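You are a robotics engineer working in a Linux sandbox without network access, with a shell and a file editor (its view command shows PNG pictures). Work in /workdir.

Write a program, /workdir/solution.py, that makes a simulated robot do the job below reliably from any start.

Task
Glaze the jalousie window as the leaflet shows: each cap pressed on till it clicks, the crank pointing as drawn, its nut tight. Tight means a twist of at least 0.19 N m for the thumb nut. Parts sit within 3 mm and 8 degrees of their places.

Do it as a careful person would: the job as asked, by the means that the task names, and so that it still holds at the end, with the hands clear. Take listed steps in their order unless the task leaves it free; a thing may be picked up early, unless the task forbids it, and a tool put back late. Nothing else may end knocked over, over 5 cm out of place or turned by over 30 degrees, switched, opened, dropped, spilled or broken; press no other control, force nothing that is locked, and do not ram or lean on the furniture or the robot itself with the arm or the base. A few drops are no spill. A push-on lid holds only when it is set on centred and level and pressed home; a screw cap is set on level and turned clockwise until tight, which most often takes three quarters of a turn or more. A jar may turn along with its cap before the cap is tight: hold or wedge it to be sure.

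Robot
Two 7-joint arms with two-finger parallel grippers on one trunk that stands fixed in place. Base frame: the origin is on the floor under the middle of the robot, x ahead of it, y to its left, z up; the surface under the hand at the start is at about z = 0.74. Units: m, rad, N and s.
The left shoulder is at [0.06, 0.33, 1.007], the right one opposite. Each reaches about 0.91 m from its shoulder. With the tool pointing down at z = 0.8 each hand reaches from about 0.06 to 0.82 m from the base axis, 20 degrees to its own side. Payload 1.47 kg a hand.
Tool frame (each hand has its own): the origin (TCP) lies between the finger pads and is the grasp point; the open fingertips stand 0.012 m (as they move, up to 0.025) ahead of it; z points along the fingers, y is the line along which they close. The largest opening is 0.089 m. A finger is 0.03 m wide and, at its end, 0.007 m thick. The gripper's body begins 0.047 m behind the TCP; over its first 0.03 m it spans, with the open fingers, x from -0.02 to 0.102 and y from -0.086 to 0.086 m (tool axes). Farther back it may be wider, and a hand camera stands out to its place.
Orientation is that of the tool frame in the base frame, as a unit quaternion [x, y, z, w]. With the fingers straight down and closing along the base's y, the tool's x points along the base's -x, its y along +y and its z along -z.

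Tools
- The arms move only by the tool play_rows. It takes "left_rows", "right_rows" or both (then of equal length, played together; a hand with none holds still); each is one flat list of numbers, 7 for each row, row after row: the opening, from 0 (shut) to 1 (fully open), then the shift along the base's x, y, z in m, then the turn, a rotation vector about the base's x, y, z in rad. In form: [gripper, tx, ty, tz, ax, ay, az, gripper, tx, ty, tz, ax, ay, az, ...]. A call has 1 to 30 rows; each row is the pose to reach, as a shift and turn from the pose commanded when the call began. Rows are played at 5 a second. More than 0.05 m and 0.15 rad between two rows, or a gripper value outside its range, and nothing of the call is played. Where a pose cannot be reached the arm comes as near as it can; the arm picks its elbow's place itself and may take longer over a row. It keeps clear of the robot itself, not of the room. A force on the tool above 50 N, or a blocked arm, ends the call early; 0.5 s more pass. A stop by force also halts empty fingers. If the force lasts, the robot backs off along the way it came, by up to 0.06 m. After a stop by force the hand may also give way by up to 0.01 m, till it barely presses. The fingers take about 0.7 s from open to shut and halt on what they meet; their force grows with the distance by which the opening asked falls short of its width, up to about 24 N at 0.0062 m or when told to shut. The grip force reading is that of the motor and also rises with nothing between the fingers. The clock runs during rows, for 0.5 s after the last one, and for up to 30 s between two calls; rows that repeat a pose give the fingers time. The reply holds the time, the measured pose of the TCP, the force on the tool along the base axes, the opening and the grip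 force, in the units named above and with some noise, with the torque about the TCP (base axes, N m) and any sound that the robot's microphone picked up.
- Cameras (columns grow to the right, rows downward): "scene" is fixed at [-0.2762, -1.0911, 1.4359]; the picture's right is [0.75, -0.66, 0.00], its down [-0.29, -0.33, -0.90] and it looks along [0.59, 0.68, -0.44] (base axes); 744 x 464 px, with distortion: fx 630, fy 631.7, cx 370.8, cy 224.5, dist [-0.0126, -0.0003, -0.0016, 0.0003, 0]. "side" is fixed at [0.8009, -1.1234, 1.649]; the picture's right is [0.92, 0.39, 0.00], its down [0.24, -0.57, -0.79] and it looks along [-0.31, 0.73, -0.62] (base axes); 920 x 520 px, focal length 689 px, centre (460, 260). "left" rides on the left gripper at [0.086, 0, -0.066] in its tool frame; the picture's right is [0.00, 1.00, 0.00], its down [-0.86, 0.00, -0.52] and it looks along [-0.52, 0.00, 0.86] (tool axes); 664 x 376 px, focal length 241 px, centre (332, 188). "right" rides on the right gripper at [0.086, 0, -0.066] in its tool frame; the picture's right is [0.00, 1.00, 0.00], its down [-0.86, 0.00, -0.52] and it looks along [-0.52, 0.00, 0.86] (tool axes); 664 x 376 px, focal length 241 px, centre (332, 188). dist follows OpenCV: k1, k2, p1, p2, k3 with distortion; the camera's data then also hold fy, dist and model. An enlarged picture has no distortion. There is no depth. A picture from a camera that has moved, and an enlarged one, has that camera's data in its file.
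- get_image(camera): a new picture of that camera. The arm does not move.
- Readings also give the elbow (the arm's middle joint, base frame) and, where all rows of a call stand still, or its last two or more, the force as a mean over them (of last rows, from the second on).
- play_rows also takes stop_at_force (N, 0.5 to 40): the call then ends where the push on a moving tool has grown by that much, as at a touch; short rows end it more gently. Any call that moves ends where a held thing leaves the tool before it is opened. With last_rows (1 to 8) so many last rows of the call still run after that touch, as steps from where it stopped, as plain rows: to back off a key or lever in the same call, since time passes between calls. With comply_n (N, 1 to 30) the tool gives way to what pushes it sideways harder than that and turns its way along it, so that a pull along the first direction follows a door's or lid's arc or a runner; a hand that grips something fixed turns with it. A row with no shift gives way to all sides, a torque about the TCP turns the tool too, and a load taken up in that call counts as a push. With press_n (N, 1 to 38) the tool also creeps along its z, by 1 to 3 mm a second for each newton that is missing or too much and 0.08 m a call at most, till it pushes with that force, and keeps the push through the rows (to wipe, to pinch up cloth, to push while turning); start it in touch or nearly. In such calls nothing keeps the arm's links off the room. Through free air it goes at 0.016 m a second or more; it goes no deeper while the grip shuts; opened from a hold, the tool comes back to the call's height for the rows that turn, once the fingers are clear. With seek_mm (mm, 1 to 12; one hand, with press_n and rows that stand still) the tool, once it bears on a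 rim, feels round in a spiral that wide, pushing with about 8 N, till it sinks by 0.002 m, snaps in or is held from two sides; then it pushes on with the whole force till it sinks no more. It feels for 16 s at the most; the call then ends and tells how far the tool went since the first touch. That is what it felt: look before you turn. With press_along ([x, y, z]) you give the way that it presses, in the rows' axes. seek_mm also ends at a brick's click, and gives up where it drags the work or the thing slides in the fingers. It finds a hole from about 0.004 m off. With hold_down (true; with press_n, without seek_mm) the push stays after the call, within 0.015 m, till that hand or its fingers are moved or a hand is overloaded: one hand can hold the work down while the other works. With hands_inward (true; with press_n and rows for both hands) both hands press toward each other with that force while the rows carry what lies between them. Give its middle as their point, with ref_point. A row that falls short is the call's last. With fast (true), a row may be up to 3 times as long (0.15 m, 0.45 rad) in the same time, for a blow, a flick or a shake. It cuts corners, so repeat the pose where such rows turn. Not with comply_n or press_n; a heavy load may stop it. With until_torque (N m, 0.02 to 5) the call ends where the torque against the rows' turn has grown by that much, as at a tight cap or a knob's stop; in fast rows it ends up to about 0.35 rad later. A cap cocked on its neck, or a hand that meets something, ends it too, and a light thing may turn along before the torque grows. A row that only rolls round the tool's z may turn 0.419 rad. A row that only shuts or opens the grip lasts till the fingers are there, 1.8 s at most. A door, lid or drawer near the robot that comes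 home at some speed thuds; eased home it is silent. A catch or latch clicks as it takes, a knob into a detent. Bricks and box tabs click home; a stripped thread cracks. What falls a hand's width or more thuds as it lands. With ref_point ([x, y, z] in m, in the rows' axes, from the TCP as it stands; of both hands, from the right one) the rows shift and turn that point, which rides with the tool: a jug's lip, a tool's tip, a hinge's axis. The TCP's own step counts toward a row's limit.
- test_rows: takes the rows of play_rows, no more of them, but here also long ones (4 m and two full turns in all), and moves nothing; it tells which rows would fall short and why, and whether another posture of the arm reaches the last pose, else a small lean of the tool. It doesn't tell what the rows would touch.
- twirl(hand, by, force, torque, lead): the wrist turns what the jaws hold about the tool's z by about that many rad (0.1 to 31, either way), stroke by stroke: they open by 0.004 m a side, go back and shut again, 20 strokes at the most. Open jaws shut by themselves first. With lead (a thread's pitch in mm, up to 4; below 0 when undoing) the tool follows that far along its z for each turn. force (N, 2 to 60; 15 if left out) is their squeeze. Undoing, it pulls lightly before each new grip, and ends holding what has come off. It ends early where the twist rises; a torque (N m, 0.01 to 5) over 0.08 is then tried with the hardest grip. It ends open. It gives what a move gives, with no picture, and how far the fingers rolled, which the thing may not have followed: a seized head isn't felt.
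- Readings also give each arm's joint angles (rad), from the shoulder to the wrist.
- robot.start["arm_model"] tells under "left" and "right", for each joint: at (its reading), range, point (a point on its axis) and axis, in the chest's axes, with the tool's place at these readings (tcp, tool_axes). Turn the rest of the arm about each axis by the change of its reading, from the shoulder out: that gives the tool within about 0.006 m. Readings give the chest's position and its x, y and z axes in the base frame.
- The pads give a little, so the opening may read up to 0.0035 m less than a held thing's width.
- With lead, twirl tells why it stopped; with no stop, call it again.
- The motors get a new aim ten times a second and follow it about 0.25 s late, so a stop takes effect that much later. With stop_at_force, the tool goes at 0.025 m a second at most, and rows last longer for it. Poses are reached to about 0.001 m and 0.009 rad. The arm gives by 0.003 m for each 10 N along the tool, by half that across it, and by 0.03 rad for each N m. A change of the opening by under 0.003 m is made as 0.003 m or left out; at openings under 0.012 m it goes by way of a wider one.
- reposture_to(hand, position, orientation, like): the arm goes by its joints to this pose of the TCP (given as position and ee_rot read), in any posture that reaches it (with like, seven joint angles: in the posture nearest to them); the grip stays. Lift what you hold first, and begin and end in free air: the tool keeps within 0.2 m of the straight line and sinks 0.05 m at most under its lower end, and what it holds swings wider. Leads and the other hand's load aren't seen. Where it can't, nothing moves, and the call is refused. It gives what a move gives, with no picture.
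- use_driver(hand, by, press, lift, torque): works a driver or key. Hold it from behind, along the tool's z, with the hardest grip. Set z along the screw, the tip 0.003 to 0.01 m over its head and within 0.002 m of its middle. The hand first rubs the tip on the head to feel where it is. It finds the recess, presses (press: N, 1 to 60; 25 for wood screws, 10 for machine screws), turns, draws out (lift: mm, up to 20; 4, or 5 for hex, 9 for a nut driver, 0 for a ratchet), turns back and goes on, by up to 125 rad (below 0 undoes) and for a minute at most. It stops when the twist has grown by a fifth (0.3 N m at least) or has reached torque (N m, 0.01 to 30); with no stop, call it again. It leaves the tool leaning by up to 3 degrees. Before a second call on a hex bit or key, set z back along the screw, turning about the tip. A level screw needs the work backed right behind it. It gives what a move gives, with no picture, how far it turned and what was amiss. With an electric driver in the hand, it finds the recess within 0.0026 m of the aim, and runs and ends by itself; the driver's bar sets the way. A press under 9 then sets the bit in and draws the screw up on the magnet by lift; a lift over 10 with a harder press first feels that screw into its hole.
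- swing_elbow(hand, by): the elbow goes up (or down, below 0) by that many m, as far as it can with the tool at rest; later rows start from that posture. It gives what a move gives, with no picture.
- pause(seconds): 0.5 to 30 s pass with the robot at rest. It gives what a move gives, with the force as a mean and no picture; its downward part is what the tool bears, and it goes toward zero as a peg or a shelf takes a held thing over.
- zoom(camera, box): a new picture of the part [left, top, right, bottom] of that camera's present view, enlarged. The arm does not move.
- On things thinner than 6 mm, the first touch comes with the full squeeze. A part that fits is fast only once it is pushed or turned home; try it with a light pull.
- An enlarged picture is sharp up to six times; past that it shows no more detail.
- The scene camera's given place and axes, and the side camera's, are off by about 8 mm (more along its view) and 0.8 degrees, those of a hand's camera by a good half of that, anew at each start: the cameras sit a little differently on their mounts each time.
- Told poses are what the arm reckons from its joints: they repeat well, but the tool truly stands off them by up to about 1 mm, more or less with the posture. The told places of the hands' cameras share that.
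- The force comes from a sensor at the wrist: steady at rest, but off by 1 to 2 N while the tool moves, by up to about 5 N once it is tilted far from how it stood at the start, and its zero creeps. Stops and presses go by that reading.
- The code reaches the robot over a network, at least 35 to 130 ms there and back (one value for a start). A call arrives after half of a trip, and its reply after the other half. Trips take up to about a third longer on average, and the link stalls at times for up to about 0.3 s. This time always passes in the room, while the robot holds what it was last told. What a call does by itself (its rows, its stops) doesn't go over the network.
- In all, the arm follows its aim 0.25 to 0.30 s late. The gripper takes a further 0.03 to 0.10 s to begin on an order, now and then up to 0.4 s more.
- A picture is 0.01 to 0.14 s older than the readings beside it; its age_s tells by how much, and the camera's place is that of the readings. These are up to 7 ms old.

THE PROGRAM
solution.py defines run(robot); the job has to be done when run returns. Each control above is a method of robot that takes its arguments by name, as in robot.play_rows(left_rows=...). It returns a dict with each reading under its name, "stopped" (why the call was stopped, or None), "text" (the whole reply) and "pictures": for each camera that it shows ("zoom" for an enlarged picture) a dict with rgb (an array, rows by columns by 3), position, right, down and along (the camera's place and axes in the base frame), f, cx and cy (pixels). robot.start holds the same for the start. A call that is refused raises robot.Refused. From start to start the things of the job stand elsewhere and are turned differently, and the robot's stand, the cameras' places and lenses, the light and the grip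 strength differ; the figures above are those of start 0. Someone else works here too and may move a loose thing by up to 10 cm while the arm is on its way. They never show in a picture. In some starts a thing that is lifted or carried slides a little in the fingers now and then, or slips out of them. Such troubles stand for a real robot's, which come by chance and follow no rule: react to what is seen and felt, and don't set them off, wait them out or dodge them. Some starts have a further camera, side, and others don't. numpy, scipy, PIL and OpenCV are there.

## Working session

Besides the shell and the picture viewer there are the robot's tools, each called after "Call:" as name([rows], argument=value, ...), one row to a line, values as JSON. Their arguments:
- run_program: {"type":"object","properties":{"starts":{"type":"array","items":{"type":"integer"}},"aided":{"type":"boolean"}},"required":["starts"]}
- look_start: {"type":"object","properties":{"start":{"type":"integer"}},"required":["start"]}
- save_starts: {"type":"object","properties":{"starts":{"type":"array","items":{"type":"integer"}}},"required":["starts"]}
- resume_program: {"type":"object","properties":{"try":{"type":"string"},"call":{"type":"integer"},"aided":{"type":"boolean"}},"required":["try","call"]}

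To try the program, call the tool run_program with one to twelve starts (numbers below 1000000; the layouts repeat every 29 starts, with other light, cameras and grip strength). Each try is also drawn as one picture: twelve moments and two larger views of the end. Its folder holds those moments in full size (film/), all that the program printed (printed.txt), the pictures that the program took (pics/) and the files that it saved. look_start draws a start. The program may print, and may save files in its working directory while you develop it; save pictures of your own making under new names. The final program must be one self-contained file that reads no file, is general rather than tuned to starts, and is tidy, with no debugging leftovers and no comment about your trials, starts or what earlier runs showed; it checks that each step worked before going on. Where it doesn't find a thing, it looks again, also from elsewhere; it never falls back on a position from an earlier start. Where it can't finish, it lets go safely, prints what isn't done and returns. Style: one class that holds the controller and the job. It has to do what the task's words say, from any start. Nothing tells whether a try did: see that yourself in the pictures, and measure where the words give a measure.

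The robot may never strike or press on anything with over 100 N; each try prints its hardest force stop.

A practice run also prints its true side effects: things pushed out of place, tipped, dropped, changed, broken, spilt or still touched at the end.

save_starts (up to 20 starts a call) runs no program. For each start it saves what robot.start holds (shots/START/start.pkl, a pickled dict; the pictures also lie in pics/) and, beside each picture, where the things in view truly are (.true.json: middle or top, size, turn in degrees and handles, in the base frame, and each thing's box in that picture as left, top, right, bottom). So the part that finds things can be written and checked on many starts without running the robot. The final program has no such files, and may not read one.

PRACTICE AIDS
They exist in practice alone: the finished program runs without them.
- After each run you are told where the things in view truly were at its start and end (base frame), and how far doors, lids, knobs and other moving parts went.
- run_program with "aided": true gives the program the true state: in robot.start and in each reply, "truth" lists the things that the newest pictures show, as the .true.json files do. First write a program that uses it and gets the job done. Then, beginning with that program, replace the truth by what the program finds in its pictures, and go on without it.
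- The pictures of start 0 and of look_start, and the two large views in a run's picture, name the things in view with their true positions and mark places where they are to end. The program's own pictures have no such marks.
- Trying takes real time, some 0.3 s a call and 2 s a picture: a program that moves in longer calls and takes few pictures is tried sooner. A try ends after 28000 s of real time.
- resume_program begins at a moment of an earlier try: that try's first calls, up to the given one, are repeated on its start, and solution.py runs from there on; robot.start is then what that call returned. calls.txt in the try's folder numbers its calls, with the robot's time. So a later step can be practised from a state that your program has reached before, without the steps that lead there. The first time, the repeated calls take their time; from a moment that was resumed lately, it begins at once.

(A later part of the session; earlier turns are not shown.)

```bash
cd /workdir; cat smoke.py | head -120
```

```text
"""Kinematic mock: runs the job's control flow with vision stubbed out."""
import sys,glob,pickle,traceback
exec(''.join(open(f).read() for f in sorted(glob.glob('/workdir/src/[a-f]_*.py'))))
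exec(open('/workdir/t5.py').read().split("from truth import truth")[1].split("if __name__")[0].join(["from truth import truth",""]))
class Mock:
    Refused=RuntimeError
    def __init__(s,st): s.start=st;s.r={k:v for k,v in st.items()};s.r['text']='heard: snap';s.r['stopped']=None;s.n=0;s.w={}
    def play_rows(s,**k):
        s.n+=1;s.r=dict(s.r);s.r['stopped']='the torque grew' if 'until_torque' in k else None
        for h in SIDE:
            if h+'_rows' in k:
                R=np.reshape(k[h+'_rows'],(-1,7));assert 1<=len(R)<=30,len(R);f=3 if k.get('fast') else 1
                d=np.diff(np.vstack([np.zeros(6),R[:,1:]]),axis=0);assert np.linalg.norm(d[:,:3],axis=1).max()<=.05*f,d
                s.r[h+'_position']=np.add(s.r[h+'_position'],R[-1,1:4]);s.r[h+'_ee_rot']=(Rotation.from_rotvec(R[-1,4:])*Rotation.from_quat(s.r[h+'_ee_rot'])).as_quat()
                s.r[h+'_grip_width']=max(R[-1,0]*WIDEST,s.w.get(h,0) if R[-1,0]==0 else 0)
                s.r[h+'_joint angles']=[0,0,0,0,0,0,G.wrist_roll(h,pose(s.r[h+'_position'],Rotation.from_quat(s.r[h+'_ee_rot']).as_matrix()))]
        return s.r
    def test_rows(s,**k): return dict(text='every row is in reach' if s.n%17 else 'no')
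    def reposture_to(s,**k): return s.r
    def pause(s,**k): return s.r
    def get_image(s,camera,**k):
        T=G.tool(camera)@CAMERA_MOUNT;p=dict(rgb=np.zeros((376,664,3),'uint8'),position=T[:3,3],right=T[:3,0],down=T[:3,1],along=T[:3,2],f=241,cx=332,cy=188)
        return dict(pictures={camera:p,'zoom':p},text='')
    zoom=get_image
def fit(views,shape,place,*a,**k): return Record(place=place,merit=.5,seen=500)
def share_in_sight(*a): return 1
_sd=Glazier.set_down
def sd(s,hand,seats=None):
    kind=s.load[hand].kind;pl=s.free_place(hand,seats);_sd(s,hand,seats);s.loose.append(Record(kind=kind,lie=0,place=pl));print('  set down',kind,hand,(inverse(s.frame)@pl)[:2,3])
Glazier.set_down=sd
def slat_colour(v,p): return next(x.colour for x in G.racked if distance(x.place,p)<.005)
_cd=Glazier.come_down
def cd(s,plan): s.robot.w[plan.hand]=getattr(plan.grasp,"width",0);return _cd(s,plan)
Glazier.come_down=cd
_ts=Glazier.take_slat
def ts(s,*a): s.robot.w['left']=.006;return _ts(s,*a)
Glazier.take_slat=ts
_dr=Glazier.drag
def dr(s,plan):
    _dr(s,plan);plan.part.place=shift(*plan.way)@plan.part.place;s.loose.append(plan.part);print('  drag',plan.part.kind)
Glazier.drag=dr
def lower(s,hand,seat,height,force,step=.001,_l=Glazier.lower): return _l(s,hand,seat,max(height,0),force,step)
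Glazier.lower=lower
for n in map(int,sys.argv[1:]):
    g,F=world(n);G=Glazier(Mock(g.robot.start));G.frame,G.leaflet,G.loose=g.frame,g.leaflet,g.loose
    T=[t for t in truth(n) if t['name'].endswith('slat')];T.sort(key=lambda t:t['centre'][1])
    G.holder=flat(*np.mean([t['centre'] for t in T],0)[:2],.74,(T[0]['yaw']+90)*DEG)
    G.racked=[Record(kind='slat',place=G.holder@shift(0,y,SLAT_REST),offset=y,colour=t['name'].split()[0]) for y,t in zip(HOLDER_SLOTS,T)]
    G.glaze();print(n,'calls',G.robot.n)
```

Call:
run_program(starts=[15,16,23,44,45,52,73,46,47,48,49,50])

```text
start 15: the program ran to its end; ended at 901 s after 591 calls; force stops 0; side effects: none; picture: runs/056_start15/film.png
truly, at the start (base frame, m): green slat middle [0.704, 0.321, 0.798], turned -83.0 degrees; green slat middle [0.713, 0.241, 0.798], turned -83.0 degrees; frosted slat middle [0.699, 0.36, 0.798], turned -83.0 degrees; frosted slat middle [0.709, 0.281, 0.798], turned -83.0 degrees; window crank middle [0.635, -0.478, 0.757], turned -99.0 degrees; clip cap middle [0.692, -0.112, 0.748], turned 4.0 degrees; clip cap middle [0.651, -0.154, 0.748], turned 152.0 degrees; clip cap middle [0.762, -0.073, 0.748], turned -150.0 degrees; clip cap middle [0.693, -0.467, 0.748], turned -58.0 degrees; clip cap middle [0.577, -0.098, 0.748], turned 75.0 degrees; clip cap middle [0.764, -0.198, 0.748], turned 54.0 degrees; clip cap middle [0.67, -0.592, 0.748], turned -129.0 degrees; clip cap middle [0.746, -0.411, 0.748], turned -176.0 degrees; thumb nut middle [0.627, -0.374, 0.747], turned 32.0 degrees
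truly, at the end (base frame, m): green slat middle [0.616, 0.02, 0.804], turned -90.0 degrees; green slat middle [0.615, 0.11, 0.804], turned -90.0 degrees; frosted slat middle [0.615, -0.158, 0.804], turned -90.0 degrees; frosted slat middle [0.616, -0.069, 0.804], turned -90.0 degrees; window crank middle [0.535, -0.25, 0.813], turned -31.0 degrees; clip cap middle [0.509, 0.021, 0.863], turned -90.0 degrees; clip cap middle [0.721, -0.157, 0.863], turned 89.0 degrees; clip cap middle [0.509, -0.157, 0.863], turned -90.0 degrees; clip cap middle [0.721, 0.11, 0.863], turned -90.0 degrees; clip cap middle [0.509, 0.11, 0.863], turned 90.0 degrees; clip cap middle [0.509, -0.068, 0.863], turned -90.0 degrees; clip cap middle [0.721, -0.068, 0.863], turned -90.0 degrees; clip cap middle [0.721, 0.021, 0.863], turned -90.0 degrees; thumb nut middle [0.51, -0.235, 0.815], turned 19.0 degrees
real 1369

start 16: the program ran to its end; ended at 801 s after 549 calls; force stops 0; side effects: none; picture: runs/056_start16/film.png
truly, at the start (base frame, m): green slat middle [0.52, 0.3, 0.798], turned -82.0 degrees; green slat middle [0.531, 0.221, 0.798], turned -82.0 degrees; frosted slat middle [0.514, 0.34, 0.798], turned -82.0 degrees; frosted slat middle [0.526, 0.261, 0.798], turned -82.0 degrees; window crank middle [0.781, -0.451, 0.757], turned 95.0 degrees; clip cap middle [0.442, -0.386, 0.748], turned 43.0 degrees; clip cap middle [0.499, -0.124, 0.748], turned 177.0 degrees; clip cap middle [0.571, -0.013, 0.748], turned -110.0 degrees; clip cap middle [0.619, -0.334, 0.748], turned 148.0 degrees; clip cap middle [0.723, -0.364, 0.748], turned 3.0 degrees; clip cap middle [0.44, -0.182, 0.748], turned 44.0 degrees; clip cap middle [0.559,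 -0.389, 0.748], turned -8.0 degrees; clip cap middle [0.535, -0.214, 0.748], turned 173.0 degrees; thumb nut middle [0.455, -0.449, 0.747], turned 120.0 degrees; slat holder middle [0.523, 0.28, 0.76], turned -82.0 degrees
truly, at the end (base frame, m): green slat middle [0.516, 0.022, 0.804], turned -90.0 degrees; green slat middle [0.515, 0.111, 0.804], turned -90.0 degrees; frosted slat middle [0.515, -0.157, 0.804], turned -90.0 degrees; frosted slat middle [0.515, -0.068, 0.804], turned -90.0 degrees; window crank middle [0.435, -0.25, 0.813], turned -30.0 degrees; clip cap middle [0.621, 0.11, 0.863], turned -90.0 degrees; clip cap middle [0.409, 0.021, 0.863], turned 90.0 degrees; clip cap middle [0.409, -0.068, 0.863], turned -90.0 degrees; clip cap middle [0.621, -0.068, 0.863], turned 90.0 degrees; clip cap middle [0.621, 0.021, 0.863], turned -91.0 degrees; clip cap middle [0.409, -0.157, 0.863], turned -90.0 degrees; clip cap middle [0.621, -0.157, 0.863], turned -90.0 degrees; clip cap middle [0.409, 0.11, 0.863], turned 90.0 degrees; thumb nut middle [0.41, -0.235, 0.815], turned 100.0 degrees; slat holder middle [0.523, 0.281, 0.76], turned -82.0 degrees
real 1211

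start 23: the program ran to its end; ended at 840 s after 594 calls; force stops 1, the hardest at 50 N; side effects: none; picture: runs/056_start23/film.png
truly, at the start (base frame, m): green slat middle [0.459, 0.571, 0.798], turned -81.0 degrees; green slat middle [0.471, 0.492, 0.798], turned -81.0 degrees; frosted slat middle [0.453, 0.61, 0.798], turned -81.0 degrees; frosted slat middle [0.465, 0.531, 0.798], turned -81.0 degrees; window crank middle [0.505, 0.12, 0.757], turned -28.0 degrees; clip cap middle [0.638, 0.026, 0.748], turned -171.0 degrees; clip cap middle [0.553, -0.17, 0.748], turned 16.0 degrees; clip cap middle [0.53, 0.046, 0.748], turned -67.0 degrees; clip cap middle [0.408, -0.239, 0.748], turned 58.0 degrees; clip cap middle [0.619, 0.177, 0.748], turned 85.0 degrees; clip cap middle [0.429, 0.016, 0.748], turned -48.0 degrees; clip cap middle [0.615, -0.182, 0.748], turned 116.0 degrees; clip cap middle [0.578, -0.274, 0.748], turned -6.0 degrees; thumb nut middle [0.322, -0.058, 0.747], turned -70.0 degrees; slat holder middle [0.462, 0.551, 0.76], turned -81.0 degrees; leaflet middle [0.807, 0.08, 0.873], turned -91.0 degrees
truly, at the end (base frame, m): green slat middle [0.466, 0.272, 0.804], turned -90.0 degrees; green slat middle [0.465, 0.36, 0.804], turned -90.0 degrees; frosted slat middle [0.465, 0.094, 0.804], turned -90.0 degrees; frosted slat middle [0.465, 0.183, 0.804], turned -90.0 degrees; window crank middle [0.385, 0.0, 0.813], turned -31.0 degrees; clip cap middle [0.359, 0.093, 0.863], turned 90.0 degrees; clip cap middle [0.571, 0.271, 0.863], turned 90.0 degrees; clip cap middle [0.571, 0.093, 0.863], turned -90.0 degrees; clip cap middle [0.571, 0.36, 0.863], turned 90.0 degrees; clip cap middle [0.359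, 0.271, 0.863], turned 90.0 degrees; clip cap middle [0.359, 0.36, 0.863], turned -90.0 degrees; clip cap middle [0.359, 0.182, 0.863], turned 90.0 degrees; clip cap middle [0.571, 0.182, 0.863], turned -90.0 degrees; thumb nut middle [0.36, 0.015, 0.815], turned -69.0 degrees; slat holder middle [0.461, 0.552, 0.76], turned -82.0 degrees
real 1314

start 44: the program ran to its end; ended at 949 s after 619 calls; force stops 0; side effects: none; picture: runs/056_start44/film.png
truly, at the start (base frame, m): green slat middle [0.704, 0.321, 0.798], turned -83.0 degrees; green slat middle [0.713, 0.241, 0.798], turned -83.0 degrees; frosted slat middle [0.699, 0.36, 0.798], turned -83.0 degrees; frosted slat middle [0.709, 0.281, 0.798], turned -83.0 degrees; window crank middle [0.635, -0.478, 0.757], turned -99.0 degrees; clip cap middle [0.692, -0.112, 0.748], turned 4.0 degrees; clip cap middle [0.651, -0.154, 0.748], turned 152.0 degrees; clip cap middle [0.762, -0.073, 0.748], turned -150.0 degrees; clip cap middle [0.693, -0.467, 0.748], turned -58.0 degrees; clip cap middle [0.577, -0.098, 0.748], turned 75.0 degrees; clip cap middle [0.764, -0.198, 0.748], turned 54.0 degrees; clip cap middle [0.67, -0.592, 0.748], turned -129.0 degrees; clip cap middle [0.746, -0.411, 0.748], turned -176.0 degrees; thumb nut middle [0.627, -0.374, 0.747], turned 32.0 degrees
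truly, at the end (base frame, m): green slat middle [0.615, 0.02, 0.804], turned -90.0 degrees; green slat middle [0.615, 0.111, 0.804], turned -90.0 degrees; frosted slat middle [0.615, -0.157, 0.804], turned -90.0 degrees; frosted slat middle [0.615, -0.068, 0.804], turned -90.0 degrees; window crank middle [0.535, -0.249, 0.813], turned -30.0 degrees; clip cap middle [0.509, -0.068, 0.863], turned 90.0 degrees; clip cap middle [0.721, -0.157, 0.863], turned 90.0 degrees; clip cap middle [0.509, -0.157, 0.863], turned -90.0 degrees; clip cap middle [0.721, 0.11, 0.863], turned -90.0 degrees; clip cap middle [0.509, 0.11, 0.863], turned -90.0 degrees; clip cap middle [0.509, 0.021, 0.863], turned -90.0 degrees; clip cap middle [0.721, -0.068, 0.863], turned -91.0 degrees; clip cap middle [0.721, 0.021, 0.863], turned -90.0 degrees; thumb nut middle [0.51, -0.235, 0.815], turned 40.0 degrees
real 1476

start 45: the program ran to its end; ended at 833 s after 540 calls; force stops 0; side effects: none; picture: runs/056_start45/film.png
truly, at the start (base frame, m): green slat middle [0.52, 0.3, 0.798], turned -82.0 degrees; green slat middle [0.531, 0.221, 0.798], turned -82.0 degrees; frosted slat middle [0.514, 0.34, 0.798], turned -82.0 degrees; frosted slat middle [0.526, 0.261, 0.798], turned -82.0 degrees; window crank middle [0.781, -0.451, 0.757], turned 95.0 degrees; clip cap middle [0.442, -0.386, 0.748], turned 43.0 degrees; clip cap middle [0.499, -0.124, 0.748], turned 177.0 degrees; clip cap middle [0.571, -0.013, 0.748], turned -110.0 degrees; clip cap middle [0.619, -0.334, 0.748], turned 148.0 degrees; clip cap middle [0.723, -0.364, 0.748], turned 3.0 degrees; clip cap middle [0.44, -0.182, 0.748], turned 44.0 degrees; clip cap middle [0.559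, -0.389, 0.748], turned -8.0 degrees; clip cap middle [0.535, -0.214, 0.748], turned 173.0 degrees; thumb nut middle [0.455, -0.449, 0.747], turned 120.0 degrees; slat holder middle [0.523, 0.28, 0.76], turned -82.0 degrees
truly, at the end (base frame, m): green slat middle [0.516, 0.02, 0.804], turned -90.0 degrees; green slat middle [0.516, 0.109, 0.804], turned -90.0 degrees; frosted slat middle [0.516, -0.158, 0.804], turned -90.0 degrees; frosted slat middle [0.514, -0.068, 0.804], turned -90.0 degrees; window crank middle [0.435, -0.25, 0.813], turned -30.0 degrees; clip cap middle [0.621, 0.11, 0.863], turned -90.0 degrees; clip cap middle [0.409, 0.11, 0.863], turned 90.0 degrees; clip cap middle [0.409, -0.068, 0.863], turned 90.0 degrees; clip cap middle [0.621, 0.021, 0.863], turned 90.0 degrees; clip cap middle [0.621, -0.068, 0.863], turned -91.0 degrees; clip cap middle [0.409, -0.157, 0.863], turned 90.0 degrees; clip cap middle [0.621, -0.157, 0.863], turned -90.0 degrees; clip cap middle [0.409, 0.021, 0.863], turned 89.0 degrees; thumb nut middle [0.41, -0.235, 0.815], turned 94.0 degrees; slat holder middle [0.523, 0.28, 0.76], turned -82.0 degrees
real 1300

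start 52: the program ran to its end; ended at 1246 s after 749 calls; force stops 0; side effects: none; picture: runs/056_start52/film.png
truly, at the start (base frame, m): green slat middle [0.459, 0.571, 0.798], turned -81.0 degrees; green slat middle [0.471, 0.492, 0.798], turned -81.0 degrees; frosted slat middle [0.453, 0.61, 0.798], turned -81.0 degrees; frosted slat middle [0.465, 0.531, 0.798], turned -81.0 degrees; window crank middle [0.505, 0.12, 0.757], turned -28.0 degrees; clip cap middle [0.638, 0.026, 0.748], turned -171.0 degrees; clip cap middle [0.553, -0.17, 0.748], turned 16.0 degrees; clip cap middle [0.53, 0.046, 0.748], turned -67.0 degrees; clip cap middle [0.408, -0.239, 0.748], turned 58.0 degrees; clip cap middle [0.619, 0.177, 0.748], turned 85.0 degrees; clip cap middle [0.429, 0.016, 0.748], turned -48.0 degrees; clip cap middle [0.615, -0.182, 0.748], turned 116.0 degrees; clip cap middle [0.578, -0.275, 0.748], turned -6.0 degrees; thumb nut middle [0.322, -0.058, 0.747], turned -70.0 degrees; slat holder middle [0.462, 0.551, 0.76], turned -81.0 degrees
truly, at the end (base frame, m): green slat middle [0.465, 0.271, 0.804], turned -90.0 degrees; green slat middle [0.465, 0.36, 0.804], turned -90.0 degrees; frosted slat middle [0.465, 0.093, 0.804], turned -90.0 degrees; frosted slat middle [0.465, 0.182, 0.804], turned -90.0 degrees; window crank middle [0.385, 0.0, 0.813], turned -30.0 degrees; clip cap middle [0.571, 0.182, 0.863], turned 90.0 degrees; clip cap middle [0.359, 0.182, 0.863], turned -90.0 degrees; clip cap middle [0.359, 0.36, 0.863], turned -91.0 degrees; clip cap middle [0.571, 0.36, 0.863], turned 90.0 degrees; clip cap middle [0.359, 0.093, 0.863], turned 90.0 degrees; clip cap middle [0.571, 0.271, 0.863],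 turned -90.0 degrees; clip cap middle [0.359, 0.271, 0.863], turned 90.0 degrees; clip cap middle [0.571, 0.093, 0.863], turned -91.0 degrees; thumb nut middle [0.36, 0.015, 0.815], turned -95.0 degrees; slat holder middle [0.462, 0.553, 0.76], turned -81.0 degrees
real 1839

start 73: the program ran to its end; ended at 1074 s after 687 calls; force stops 0; side effects: none; picture: runs/056_start73/film.png
truly, at the start (base frame, m): green slat middle [0.704, 0.32, 0.798], turned -83.0 degrees; green slat middle [0.713, 0.241, 0.798], turned -83.0 degrees; frosted slat middle [0.699, 0.36, 0.798], turned -83.0 degrees; frosted slat middle [0.709, 0.281, 0.798], turned -83.0 degrees; window crank middle [0.635, -0.478, 0.757], turned -99.0 degrees; clip cap middle [0.692, -0.113, 0.748], turned 4.0 degrees; clip cap middle [0.651, -0.154, 0.748], turned 152.0 degrees; clip cap middle [0.762, -0.073, 0.748], turned -150.0 degrees; clip cap middle [0.693, -0.468, 0.748], turned -58.0 degrees; clip cap middle [0.577, -0.098, 0.748], turned 75.0 degrees; clip cap middle [0.764, -0.198, 0.748], turned 54.0 degrees; clip cap middle [0.67, -0.592, 0.748], turned -129.0 degrees; clip cap middle [0.745, -0.411, 0.748], turned -176.0 degrees; thumb nut middle [0.627, -0.374, 0.747], turned 32.0 degrees
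truly, at the end (base frame, m): green slat middle [0.616, 0.021, 0.804], turned -90.0 degrees; green slat middle [0.615, 0.11, 0.804], turned -90.0 degrees; frosted slat middle [0.615, -0.158, 0.804], turned -90.0 degrees; frosted slat middle [0.615, -0.068, 0.804], turned -90.0 degrees; window crank middle [0.535, -0.25, 0.813], turned -31.0 degrees; clip cap middle [0.509, -0.157, 0.863], turned -91.0 degrees; clip cap middle [0.721, -0.068, 0.863], turned 90.0 degrees; clip cap middle [0.509, -0.068, 0.863], turned 90.0 degrees; clip cap middle [0.721, 0.11, 0.863], turned -90.0 degrees; clip cap middle [0.509, 0.021, 0.863], turned -90.0 degrees; clip cap middle [0.721, 0.021, 0.863], turned -90.0 degrees; clip cap middle [0.721, -0.157, 0.863], turned -90.0 degrees; clip cap middle [0.509, 0.11, 0.863], turned -91.0 degrees; thumb nut middle [0.51, -0.235, 0.815], turned 52.0 degrees
real 1594

start 46: the program ran to its end; ended at 821 s after 554 calls; force stops 0; side effects: none; picture: runs/056_start46/film.png
truly, at the start (base frame, m): green slat middle [0.605, 0.538, 0.798], turned -100.0 degrees; green slat middle [0.592, 0.459, 0.798], turned -100.0 degrees; frosted slat middle [0.612, 0.577, 0.798], turned -100.0 degrees; frosted slat middle [0.598, 0.498, 0.798], turned -100.0 degrees; window crank middle [0.496, -0.248, 0.757], turned 57.0 degrees; clip cap middle [0.828, -0.266, 0.748], turned -14.0 degrees; clip cap middle [0.606, 0.069, 0.748], turned -47.0 degrees; clip cap middle [0.691, -0.223, 0.748], turned 134.0 degrees; clip cap middle [0.726, -0.129, 0.748], turned 121.0 degrees; clip cap middle [0.427, -0.102, 0.748], turned 55.0 degrees; clip cap middle [0.583, -0.097, 0.748], turned 49.0 degrees; clip cap middle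 [0.49, -0.12, 0.748], turned -50.0 degrees; clip cap middle [0.632, -0.217, 0.748], turned 16.0 degrees; thumb nut middle [0.589, -0.311, 0.747], turned -134.0 degrees; slat holder middle [0.602, 0.518, 0.76], turned -100.0 degrees
truly, at the end (base frame, m): green slat middle [0.566, 0.221, 0.804], turned -90.0 degrees; green slat middle [0.566, 0.31, 0.804], turned -90.0 degrees; frosted slat middle [0.566, 0.043, 0.804], turned -90.0 degrees; frosted slat middle [0.565, 0.132, 0.804], turned -90.0 degrees; window crank middle [0.485, -0.05, 0.813], turned -30.0 degrees; clip cap middle [0.459, 0.221, 0.863], turned 90.0 degrees; clip cap middle [0.671, 0.221, 0.863], turned -90.0 degrees; clip cap middle [0.671, 0.043, 0.863], turned 90.0 degrees; clip cap middle [0.671, 0.132, 0.863], turned 90.0 degrees; clip cap middle [0.459, 0.132, 0.863], turned -90.0 degrees; clip cap middle [0.459, 0.043, 0.863], turned -89.0 degrees; clip cap middle [0.671, 0.31, 0.863], turned -90.0 degrees; clip cap middle [0.459, 0.31, 0.863], turned 89.0 degrees; thumb nut middle [0.46, -0.035, 0.815], turned -150.0 degrees; slat holder middle [0.602, 0.519, 0.76], turned -100.0 degrees
real 1292

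start 47: the program ran to its end; ended at 886 s after 578 calls; force stops 0; side effects: none; picture: runs/056_start47/film.png
truly, at the start (base frame, m): green slat middle [0.576, 0.304, 0.798], turned -65.0 degrees; green slat middle [0.61, 0.232, 0.798], turned -65.0 degrees; frosted slat middle [0.559, 0.341, 0.798], turned -65.0 degrees; frosted slat middle [0.593, 0.268, 0.798], turned -65.0 degrees; window crank middle [0.513, -0.588, 0.757], turned -63.0 degrees; clip cap middle [0.73, -0.424, 0.748], turned -169.0 degrees; clip cap middle [0.463, -0.087, 0.748], turned 111.0 degrees; clip cap middle [0.548, -0.315, 0.748], turned 176.0 degrees; clip cap middle [0.638, -0.288, 0.748], turned 75.0 degrees; clip cap middle [0.623, -0.337, 0.748], turned -2.0 degrees; clip cap middle [0.577, -0.206, 0.748], turned 52.0 degrees; clip cap middle [0.515, -0.119, 0.748], turned 96.0 degrees; clip cap middle [0.72, -0.236, 0.748], turned -160.0 degrees; thumb nut middle [0.405, -0.32, 0.747], turned -31.0 degrees; slat holder middle [0.584, 0.286, 0.76], turned -65.0 degrees
truly, at the end (base frame, m): green slat middle [0.515, 0.02, 0.804], turned -90.0 degrees; green slat middle [0.516, 0.109, 0.804], turned -90.0 degrees; frosted slat middle [0.515, -0.158, 0.804], turned -90.0 degrees; frosted slat middle [0.515, -0.069, 0.804], turned -90.0 degrees; window crank middle [0.435, -0.25, 0.813], turned -30.0 degrees; clip cap middle [0.621, 0.021, 0.863], turned -90.0 degrees; clip cap middle [0.409, -0.068, 0.863], turned 89.0 degrees; clip cap middle [0.621, 0.11, 0.863], turned 90.0 degrees; clip cap middle [0.409, -0.157, 0.863], turned -89.0 degrees; clip cap middle [0.621, -0.068, 0.863], turned -90.0 degrees; clip cap middle [0.409, 0.11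, 0.863], turned -90.0 degrees; clip cap middle [0.409, 0.021, 0.863], turned 90.0 degrees; clip cap middle [0.621, -0.157, 0.863], turned 90.0 degrees; thumb nut middle [0.41, -0.235, 0.815], turned -47.0 degrees
real 1300

start 48: the program ran to its end; ended at 812 s after 570 calls; force stops 1, the hardest at 50 N; side effects: none; picture: runs/056_start48/film.png
truly, at the start (base frame, m): green slat middle [0.508, 0.828, 0.798], turned -102.0 degrees; green slat middle [0.491, 0.75, 0.798], turned -102.0 degrees; frosted slat middle [0.516, 0.867, 0.798], turned -102.0 degrees; frosted slat middle [0.499, 0.789, 0.798], turned -102.0 degrees; window crank middle [0.544, 0.012, 0.757], turned 142.0 degrees; clip cap middle [0.563, 0.304, 0.748], turned -1.0 degrees; clip cap middle [0.641, -0.044, 0.748], turned 8.0 degrees; clip cap middle [0.447, -0.035, 0.748], turned -122.0 degrees; clip cap middle [0.604, 0.168, 0.748], turned -99.0 degrees; clip cap middle [0.427, 0.455, 0.748], turned 100.0 degrees; clip cap middle [0.418, 0.066, 0.748], turned -73.0 degrees; clip cap middle [0.335, 0.053, 0.748], turned -111.0 degrees; clip cap middle [0.566, 0.418, 0.748], turned 108.0 degrees; thumb nut middle [0.622, 0.25, 0.747], turned 63.0 degrees; leaflet middle [0.733, 0.517, 0.873], turned -91.0 degrees
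truly, at the end (base frame, m): green slat middle [0.415, 0.521, 0.804], turned -90.0 degrees; green slat middle [0.415, 0.61, 0.804], turned -90.0 degrees; frosted slat middle [0.415, 0.342, 0.804], turned -90.0 degrees; frosted slat middle [0.414, 0.432, 0.804], turned -90.0 degrees; window crank middle [0.335, 0.25, 0.813], turned -30.0 degrees; clip cap middle [0.309, 0.343, 0.863], turned -90.0 degrees; clip cap middle [0.521, 0.521, 0.863], turned 90.0 degrees; clip cap middle [0.521, 0.343, 0.863], turned -90.0 degrees; clip cap middle [0.309, 0.61, 0.863], turned 90.0 degrees; clip cap middle [0.309, 0.521, 0.863], turned 90.0 degrees; clip cap middle [0.521, 0.61, 0.863], turned -91.0 degrees; clip cap middle [0.521, 0.432, 0.863], turned -90.0 degrees; clip cap middle [0.309, 0.432, 0.863], turned 91.0 degrees; thumb nut middle [0.31, 0.265, 0.815], turned 134.0 degrees; leaflet middle [0.733, 0.517, 0.873], turned -91.0 degrees
real 1263

start 49: the program ran to its end; ended at 916 s after 608 calls; force stops 0; side effects: none; picture: runs/056_start49/film.png
truly, at the start (base frame, m): green slat middle [0.353, 0.371, 0.798], turned -87.0 degrees; green slat middle [0.357, 0.291, 0.798], turned -87.0 degrees; frosted slat middle [0.351, 0.411, 0.798], turned -87.0 degrees; frosted slat middle [0.355, 0.331, 0.798], turned -87.0 degrees; window crank middle [0.617, -0.094, 0.757], turned 93.0 degrees; clip cap middle [0.406, 0.041, 0.748], turned -145.0 degrees; clip cap middle [0.494, -0.076, 0.748], turned 121.0 degrees; clip cap middle [0.464, -0.359, 0.748], turned 15.0 degrees; clip cap middle [0.342, -0.254, 0.748], turned 65.0 degrees; clip cap middle [0.598, -0.172, 0.748], turned 33.0 degrees; clip cap middle [0.631, -0.384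, 0.748], turned -178.0 degrees; clip cap middle [0.443, -0.297, 0.748], turned -142.0 degrees; clip cap middle [0.396, -0.128, 0.748], turned 63.0 degrees; thumb nut middle [0.633, -0.325, 0.747], turned -164.0 degrees; slat holder middle [0.354, 0.351, 0.76], turned -87.0 degrees; leaflet middle [0.77, 0.134, 0.873], turned -88.0 degrees
truly, at the end (base frame, m): green slat middle [0.416, 0.121, 0.804], turned -90.0 degrees; green slat middle [0.416, 0.21, 0.804], turned -90.0 degrees; frosted slat middle [0.416, -0.058, 0.804], turned -90.0 degrees; frosted slat middle [0.416, 0.032, 0.804], turned -90.0 degrees; window crank middle [0.335, -0.15, 0.813], turned -31.0 degrees; clip cap middle [0.309, 0.21, 0.863], turned 90.0 degrees; clip cap middle [0.309, 0.032, 0.863], turned -90.0 degrees; clip cap middle [0.521, -0.057, 0.863], turned 90.0 degrees; clip cap middle [0.521, 0.121, 0.863], turned -90.0 degrees; clip cap middle [0.309, -0.057, 0.863], turned -90.0 degrees; clip cap middle [0.521, 0.21, 0.863], turned -90.0 degrees; clip cap middle [0.521, 0.032, 0.863], turned 90.0 degrees; clip cap middle [0.309, 0.121, 0.863], turned -90.0 degrees; thumb nut middle [0.31, -0.135, 0.815], turned 173.0 degrees; slat holder middle [0.354, 0.351, 0.76], turned -87.0 degrees
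real 1451

start 50: the program ran to its end; ended at 900 s after 603 calls; force stops 0; side effects: none; picture: runs/056_start50/film.png
truly, at the start (base frame, m): green slat middle [0.638, 0.465, 0.798], turned -62.0 degrees; green slat middle [0.675, 0.394, 0.798], turned -62.0 degrees; frosted slat middle [0.619, 0.5, 0.798], turned -62.0 degrees; frosted slat middle [0.656, 0.43, 0.798], turned -62.0 degrees; window crank middle [0.76, -0.061, 0.757], turned 130.0 degrees; clip cap middle [0.607, -0.007, 0.748], turned 109.0 degrees; clip cap middle [0.754, -0.204, 0.748], turned -85.0 degrees; clip cap middle [0.614, -0.192, 0.748], turned -137.0 degrees; clip cap middle [0.736, -0.291, 0.748], turned 151.0 degrees; clip cap middle [0.629, -0.267, 0.748], turned -16.0 degrees; clip cap middle [0.473, -0.164, 0.748], turned 106.0 degrees; clip cap middle [0.493, -0.018, 0.748], turned -150.0 degrees; clip cap middle [0.748, -0.168, 0.748], turned -92.0 degrees; thumb nut middle [0.547, -0.016, 0.747], turned 50.0 degrees
truly, at the end (base frame, m): green slat middle [0.565, 0.17, 0.804], turned -90.0 degrees; green slat middle [0.566, 0.259, 0.804], turned -90.0 degrees; frosted slat middle [0.566, -0.008, 0.804], turned -90.0 degrees; frosted slat middle [0.566, 0.081, 0.804], turned -90.0 degrees; window crank middle [0.485, -0.1, 0.813], turned -31.0 degrees; clip cap middle [0.459, 0.171, 0.863], turned 90.0 degrees; clip cap middle [0.459, -0.007, 0.863], turned -89.0 degrees; clip cap middle [0.671, 0.26, 0.863], turned -91.0 degrees; clip cap middle [0.671, 0.082, 0.863], turned 90.0 degrees; clip cap middle [0.671, -0.007, 0.863], turned -90.0 degrees; clip cap middle [0.459, 0.26, 0.863], turned 90.0 degrees; clip cap middle [0.671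, 0.171, 0.863], turned 89.0 degrees; clip cap middle [0.459, 0.082, 0.863], turned -89.0 degrees; thumb nut middle [0.46, -0.085, 0.815], turned 107.0 degrees; slat holder middle [0.647, 0.448, 0.76], turned -62.0 degrees
real 1356
```

```bash
cd /workdir; ./sm 056; cat lg; cat sm
```

```text
### 056_start15  == the_thumb_nut: call 588 t=896 real=1365
The window is glazed.
### 056_start16  == the_thumb_nut: call 546 t=796 real=1206
The window is glazed.
### 056_start23  == the_thumb_nut: call 591 t=834 real=1308
 [158] t=246.4 play_rows {'press_n': 4, 'press_along': [0, 0, -1]} STOP stopped in row 17 (left hand): the force on the tool passed its limit at 50 N (the readings are fr
The window is glazed.
### 056_start44  == the_thumb_nut: call 616 t=943 real=1470
clearing the frame: the right hand does not reach where it should
The window is glazed.
### 056_start45  == the_thumb_nut: call 537 t=827 real=1295
The window is glazed.
### 056_start46  == the_thumb_nut: call 551 t=814 real=1285
 [83] t=127.0 play_rows {'fast': False} STOP stopped in row 4 (left hand): the held thing left the tool []
slat 1: the slat slipped from the fingers
 [407] t=598.9 play_rows {'fast': True} STOP stopped in row 5 (right hand): the held thing left the tool ['heard: thud']
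the crank: the crank slipped from the fingers
The window is glazed.
### 056_start47  == the_thumb_nut: call 572 t=880 real=1296
near cap 2: a cap is no longer where it lay
The window is glazed.
### 056_start48  == the_thumb_nut: call 567 t=805 real=1256
 [140] t=223.0 play_rows {'press_n': 4, 'press_along': [0, 0, -1]} STOP stopped in row 12 (left hand): the force on the tool passed its limit at 50 N (the readings are fr
The window is glazed.
### 056_start49  == the_thumb_nut: call 605 t=911 real=1446
clearing the frame: the fingers did not shut on the cap
near cap 2: the right hand does not reach where it should
The window is glazed.
### 056_start50  == the_thumb_nut: call 597 t=894 real=1352
The window is glazed.
### 056_start52  == the_thumb_nut: call 743 t=1239 real=1832
clearing the frame: a cap is no longer where it lay
 [439] t=686.6 play_rows {'fast': True} STOP stopped in row 10 (right hand): the held thing left the tool ['heard: thud, thud']
near cap 2: the cap slipped from the fingers
near cap 2: the cap does not go on
near cap 2: the cap does not go on
The window is glazed.
### 056_start73  == the_thumb_nut: call 684 t=1068 real=1589
clearing the frame: the fingers touched something on the way down to a cap
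near cap 2: the fingers did not shut on the cap
The window is glazed.
#!/bin/bash
# last log, shortened
d=${1:-$(ls -d /workdir/runs/* | tail -1)}; [ -d "$d" ] || d=$(ls -d /workdir/runs/$1* | tail -1)
sed -e 's/stopped in row \([0-9]*\) ([a-z]* hand): the force on the tool changed by as much as was asked.*got/row \1 force/' -e "s/'stop_at_force'/f/" -e 's/play_rows //' -e 's/  */ /g' -e 's/\[ /[/g' $d/log.txt | cut -c1-${W:-200}
#!/bin/bash
# summary of all logs of a run
for d in /workdir/runs/$1_*; do echo "### $(basename $d)  $(grep '^==' $d/log.txt | tail -1)"; grep -E '^[A-Za-z]|left the tool|thud|crack|50 N|^  twist' $d/log.txt | sed -e 's/; the commanded pose is now the measured one//' -e 's/  */ /g' | cut -c1-${W:-170}; done
```

```bash
cd /workdir; grep -n -B14 -A8 "50 N" runs/056_start23/log.txt | cut -c1-420 | sed 's/  */ /g'; echo ------; grep -n -B14 -A8 "50 N" runs/056_start48/log.txt | cut -c1-420 | sed 's/  */ /g'
```

```text
67- part#55 cap lie 0 [ 492.4 -126.3 739.6] yaw 151 6.0s
68- drag [115] right cap [428.8 15.3 42.8] [11.5 27.7 0. ] 0.0
69- fit#56 [119] fit_lying m0.67 n119 d [ 1.5 0.1 0.1 -0. -0. -0.3]
70- fit#57 [129] sight_frame m0.38 n1095 d [0.2 0.3 0.1 0. 0. 0.1]
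71- part#58 cap lie 0 [440.1 41. 739.5] yaw 40 7.0s
72- take [130] any cap lie 0 skew 0 floor 4 at [440.1 41. 39.6] right cost 1.7 pitch 10 slide 4 w 20 open 34 head 40
73- fit#59 [133] fit_lying m0.56 n92 d [ 0.1 0.1 0. -0. -0. 2.4]
74- lifted t= 214.2 20.1 23.8 [-0.1, 0.1, 0.3]
75- [142] t=222.4 play_rows {'stop_at_force': 2.5} STOP stopped in row 22 (right hand): the force on the tool changed by as much as was asked; the commanded pose now lies on the row's line, as far along as the tool got []
76- [142] lower to -8.0 f2.5 -> 0.3 [ 0.2 -0.2 0.3 -0.1 0. 0.3] [0.0, 0.1, 0.6] STOP
77- fit#60 [148] sight_frame m0.41 n399 d [-0.1 1.2 -0.6 -0. 0. -0.1]
78- part#61 cap lie 0 [ 433. -147.4 739.6] yaw -0 9.1s
79- drag [149] left cap [619.4 176.3 -4.6] [ 50.8 -21. 0. ] 0.35
80- fit#62 [154] fit_lying m0.44 n119 d [-0.6 1.4 -0.1 -0. 0. -1.1]
81: [158] t=246.4 play_rows {'press_n': 4, 'press_along': [0, 0, -1]} STOP stopped in row 17 (left hand): the force on the tool passed its limit at 50 N (the readings are from after the stop); the commanded pose is now the measured one []
82- fit#63 [162] sight_frame m0.42 n348 d [-1.1 0.9 0.6 -0.1 0. -0. ]
83- part#64 cap lie 0 [635.3 171.5 739.5] yaw -7 3.1s
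84- drag [163] left cap [635.3 171.5 -6.9] [ 38.9 -38.9 0. ] 0.0
85- fit#65 [166] fit_lying m0.58 n119 d [-1.3 1.5 0. -0. 0. -0.1]
86- [174] REPOSTURE [-0.009, -0.443, -0.199, 2.224, -0.017, 1.012, -0.197]
87- fit#66 [177] sight_frame m0.42 n373 d [-1.1 1.2 0.6 -0.1 0. -0. ]
88- part#67 cap lie 0 [667.4 140.9 739.5] yaw -7 2.5s
89- take [178] any cap lie 0 skew 0 floor 4 at [667.4 140.9 -7. ] right cost 1.9 pitch 30 slide 0 w 23 open 37 head 83
------
86- part#78 cap lie 0 [320.2 186.5 740.1] yaw -1 8.9s
87- drag [100] left cap [565.8 419.2 17.8] [ 27.7 -11.5 0. ] 0.0
88- fit#79 [103] fit_lying m0.72 n57 d [-1.3 -0.7 -0. -0. -0. 0.1]
89- fit#80 [112] sight_frame m0.45 n417 d [-1.6 -1.3 -0.2 -0. 0.1 0. ]
90- part#81 cap lie 0 [593.9 407.5 740.1] yaw 16 6.9s
91- take [113] any cap lie 0 skew 0 floor 4 at [593.9 407.5 15.9] left cost 4.8 pitch 10 slide 8 w 23 open 31 head 106
92- fit#82 [116] fit_lying m0.63 n94 d [-1.1 -0.7 -0. -0. 0. 2.6]
93- lifted t= 191.6 22.8 27.9 [0.4, -0.8, -0.2]
94- [125] t=200.1 play_rows {'stop_at_force': 2.5} STOP stopped in row 23 (left hand): the force on the tool changed by as much as was asked; the commanded pose now lies on the row's line, as far along as the tool got []
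95- [125] lower to -8.0 f2.5 -> -0.1 [ 0.5 0.2 -0.1 0.2 -0.2 -0.1] [0.0, -0.9, 0.1] STOP
96- fit#83 [131] sight_frame m0.35 n502 d [-0.3 -0.3 -1.1 -0. -0. -0. ]
97- part#84 cap lie 0 [440.3 186.4 740.1] yaw -0 5.9s
98- drag [132] left cap [561.9 304. 88.4] [ 38.9 -38.9 0. ] 0.66
99- fit#85 [135] fit_lying m0.48 n119 d [ 0.2 -0.7 -0. -0. 0. 0.6]
100: [140] t=223.0 play_rows {'press_n': 4, 'press_along': [0, 0, -1]} STOP stopped in row 12 (left hand): the force on the tool passed its limit at 50 N (the readings are from after the stop); the commanded pose is now the measured one []
101- fit#86 [144] sight_frame m0.44 n438 d [-1.3 -0.3 0.4 -0.1 -0. 0. ]
102- part#87 cap lie 0 [565.7 301.2 740.1] yaw 89 3.2s
103- drag [145] left cap [565.7 301.2 89. ] [ 21. -50.8 0. ] 0.5
104- fit#88 [148] fit_lying m0.52 n119 d [-1. 0.1 0. -0. 0. -0.1]
105- fit#89 [155] sight_frame m0.38 n447 d [-1.2 -0.4 -0.6 -0. 0. 0. ]
106- part#90 cap lie 0 [583.6 259.6 740.1] yaw 88 6.8s
107- take [156] any cap lie 0 skew 0 floor 4 at [583.6 259.6 87.7] left cost 1.6 pitch 10 slide 4 w 23 open 37 head -2
108- fit#91 [159] fit_lying m0.56 n94 d [-0.6 -0.1 0. -0. 0. -0.4]
```

```bash
cd /workdir; sed -n 275,372p src/f_job.py
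```

```text
    def clear_frame(self):
        """Moves the small parts that the slats would shut in to the open table."""
        while self.load or any(map(self.shut_in, self.loose)):
            if self.load:
                self.set_down(*self.load)
            else:
                self.take_any(self.shut_in)

    def fitted_at(self, kind, place):
        return next((part for part in self.fitted if part.kind == kind and distance(part.place, place) < 0.01), None)

    # ------------------------------------------------------------ slats

    def take_slat(self, colour, seat):
        """Lifts a slat of this colour out of the holder with the left hand, gripped so that it can go on to seat."""
        slat = next(s for s in self.racked if s.colour == colour)
        for pitch in np.arange(20, 46, 5) * DEG:
            g = grasp(0, 0, pitch, 0, SLAT_HEIGHT - 0.041, 0.006)
            if all(self.stretch("left", raised(p, 0.14) @ g.tool) < ARM_STRETCH - 0.005 for p in (slat.place, seat)):
                break
        self.grip["left"] = 0.021 / WIDEST
        self.travel("left", raised(slat.place, 0.11) @ g.tool)
        view = self.look("left")
        found = fit([view], SLAT_TOP, slat.place, [0, 0.004, 0.001, 0, 0, 0.02], (0.006, 0.003, 0.0015),
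                    tries=grid([0, 0.005, 0, 0, 0, 0.02], 9), pivot=slat.place @ shift(z=SLAT_HEIGHT))
        if found.merit < 0.12 or slat_colour(view, found.place) != colour:
            raise Trouble(f"the {colour} slat is no longer where it stood")
        place = flat(*found.place[:2, 3], slat.place[2, 3], yaw_of(found.place))
        self.settle("left", raised(place, 0.05) @ g.tool)
        if self.feel("left", place @ g.tool, 5):
            raise Trouble("the fingers touched something on the way down to a slat")
        self.set_grip("left", 0)
        if not 0.002 < self.opening("left") < 0.009:
            self.set_grip("left", 0.021)
            raise Trouble("the fingers did not shut on the slat")
        self.forget(slat)
        self.load["left"] = Record(kind="slat", held=g.held, width=0.006, origin=self.tool("left"), offset=slat.offset,
                                   troubles=0)
        self.move("left", raised(self.tool("left"), 0.05), step=0.015)

    def slat_from_side(self, place, slides=(0,), sags=(0,)):
        """Where the right camera, from the side, sees a slat that is off place by about one of the slides and sags.

        The result is relative to the frame; None if no slat shows there.
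        """
        view = self.look("right", apply(place, list(product((-0.135, 0.135), (0,), (-0.04, 0.11)))))
        view.screens += moved(self.tool("left"), [*finger_solids(self.opening("left"), 0.003), *HAND_BODY])
        frame = self.sight_frame([view], place)
        place = frame @ inverse(self.frame) @ place
        found = max((fit([view], SHAPES["slat"], guess, [0.006, 0.001, 0.008, 0.005, 0.08, 0.005], (0.016, 0.005, 0.002),
                         moved(frame, FRAME_BULK), grid([0.008, 0, 0.008, 0, 0.1, 0], 9), guess @ shift(z=0.08))
                     for guess in (place @ shift(slide, 0, -sag) for slide, sag in product(slides, sags))),
                    key=lambda f: f.merit - 3 * distance(f.place, place))
        return inverse(frame) @ found.place if found.merit > 0.14 else None

    def locate_slat(self, frame, slides=(0,)):
        """Measures how the slat hangs in the fingers; frame is where the left hand finds the frame."""
        slat = self.load["left"]
        seen = self.slat_from_side(self.frame @ inverse(frame) @ self.tool("left") @ slat.held, slides, 0.012 * np.arange(-1, 4))
        if seen is None:
            raise Trouble("the slat does not sit in the fingers as it should")
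        known = inverse(frame) @ self.tool("left") @ slat.held
        known[:3, :3] = known[:3, :3] @ turn(y=rotation_between(known, seen)[1])
        known[(0, 2), 3] = seen[(0, 2), 3]
        slat.held = inverse(self.tool("left")) @ frame @ known

    def feel_in(self, slot):
        """Lines the slat up over its slot by both cameras, and lowers it down the clips' channels till it stands."""
        slat, over, mouth = self.load["left"], shift(0, SLOTS[slot], CLIP_TOP), CLIP_TOP - SLAT_SEAT
        self.travel("left", self.frame @ raised(over, 0.045) @ inverse(slat.held))
        frame = self.sight_frame([self.look("left")], self.frame @ over)
        for height in (0.014, 0.006):
            self.locate_slat(frame, 0.014 * np.arange(-2, 3))
            if self.feel("left", frame @ raised(over, height) @ inverse(slat.held), 6, 0.005):
                raise Trouble("the slat has met the clips before it was lined up")
        self.settle("left", frame @ raised(over, 0.006) @ inverse(slat.held))
        seat = frame @ shift(0, SLOTS[slot], SLAT_SEAT)
        if self.lower("left", seat, mouth - 0.012, 5, 0.002) > mouth - 0.009:
            raise Trouble("the slat does not go into the clips")
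        self.lower("left", seat, 0.008, 10, 0.005)
        for force in (5, 10, 15):
            self.lower("left", seat, -0.006, force, 0.0015)
            self.locate_slat(frame)
            if self.height("left", seat) < 0.004:
                return
        raise Trouble("the slat does not go down its slot")

    def fit_slat(self, slot):
        """Takes a slat to its slot and puts it in, with the right camera watching from the side."""
        seat = self.frame @ shift(0, SLOTS[slot], SLAT_SEAT)
        axes = turn(x=40 * DEG) @ upright(0, CAMERA_SLANT)
        if not self.carries_slat("left"):
            self.clear_frame()
        if self.tool("left")[1, 3] < seat[1, 3] - 0.01:
            self.make_way("left")
        self.grip["right"] = 1.0
        self.travel("right", self.frame @ pose((0, SLOTS[slot] - 0.33, 0.33) - axes @ CAMERA_MOUNT[:3, 3], axes))
        if not self.fitted_at("slat", seat):
```

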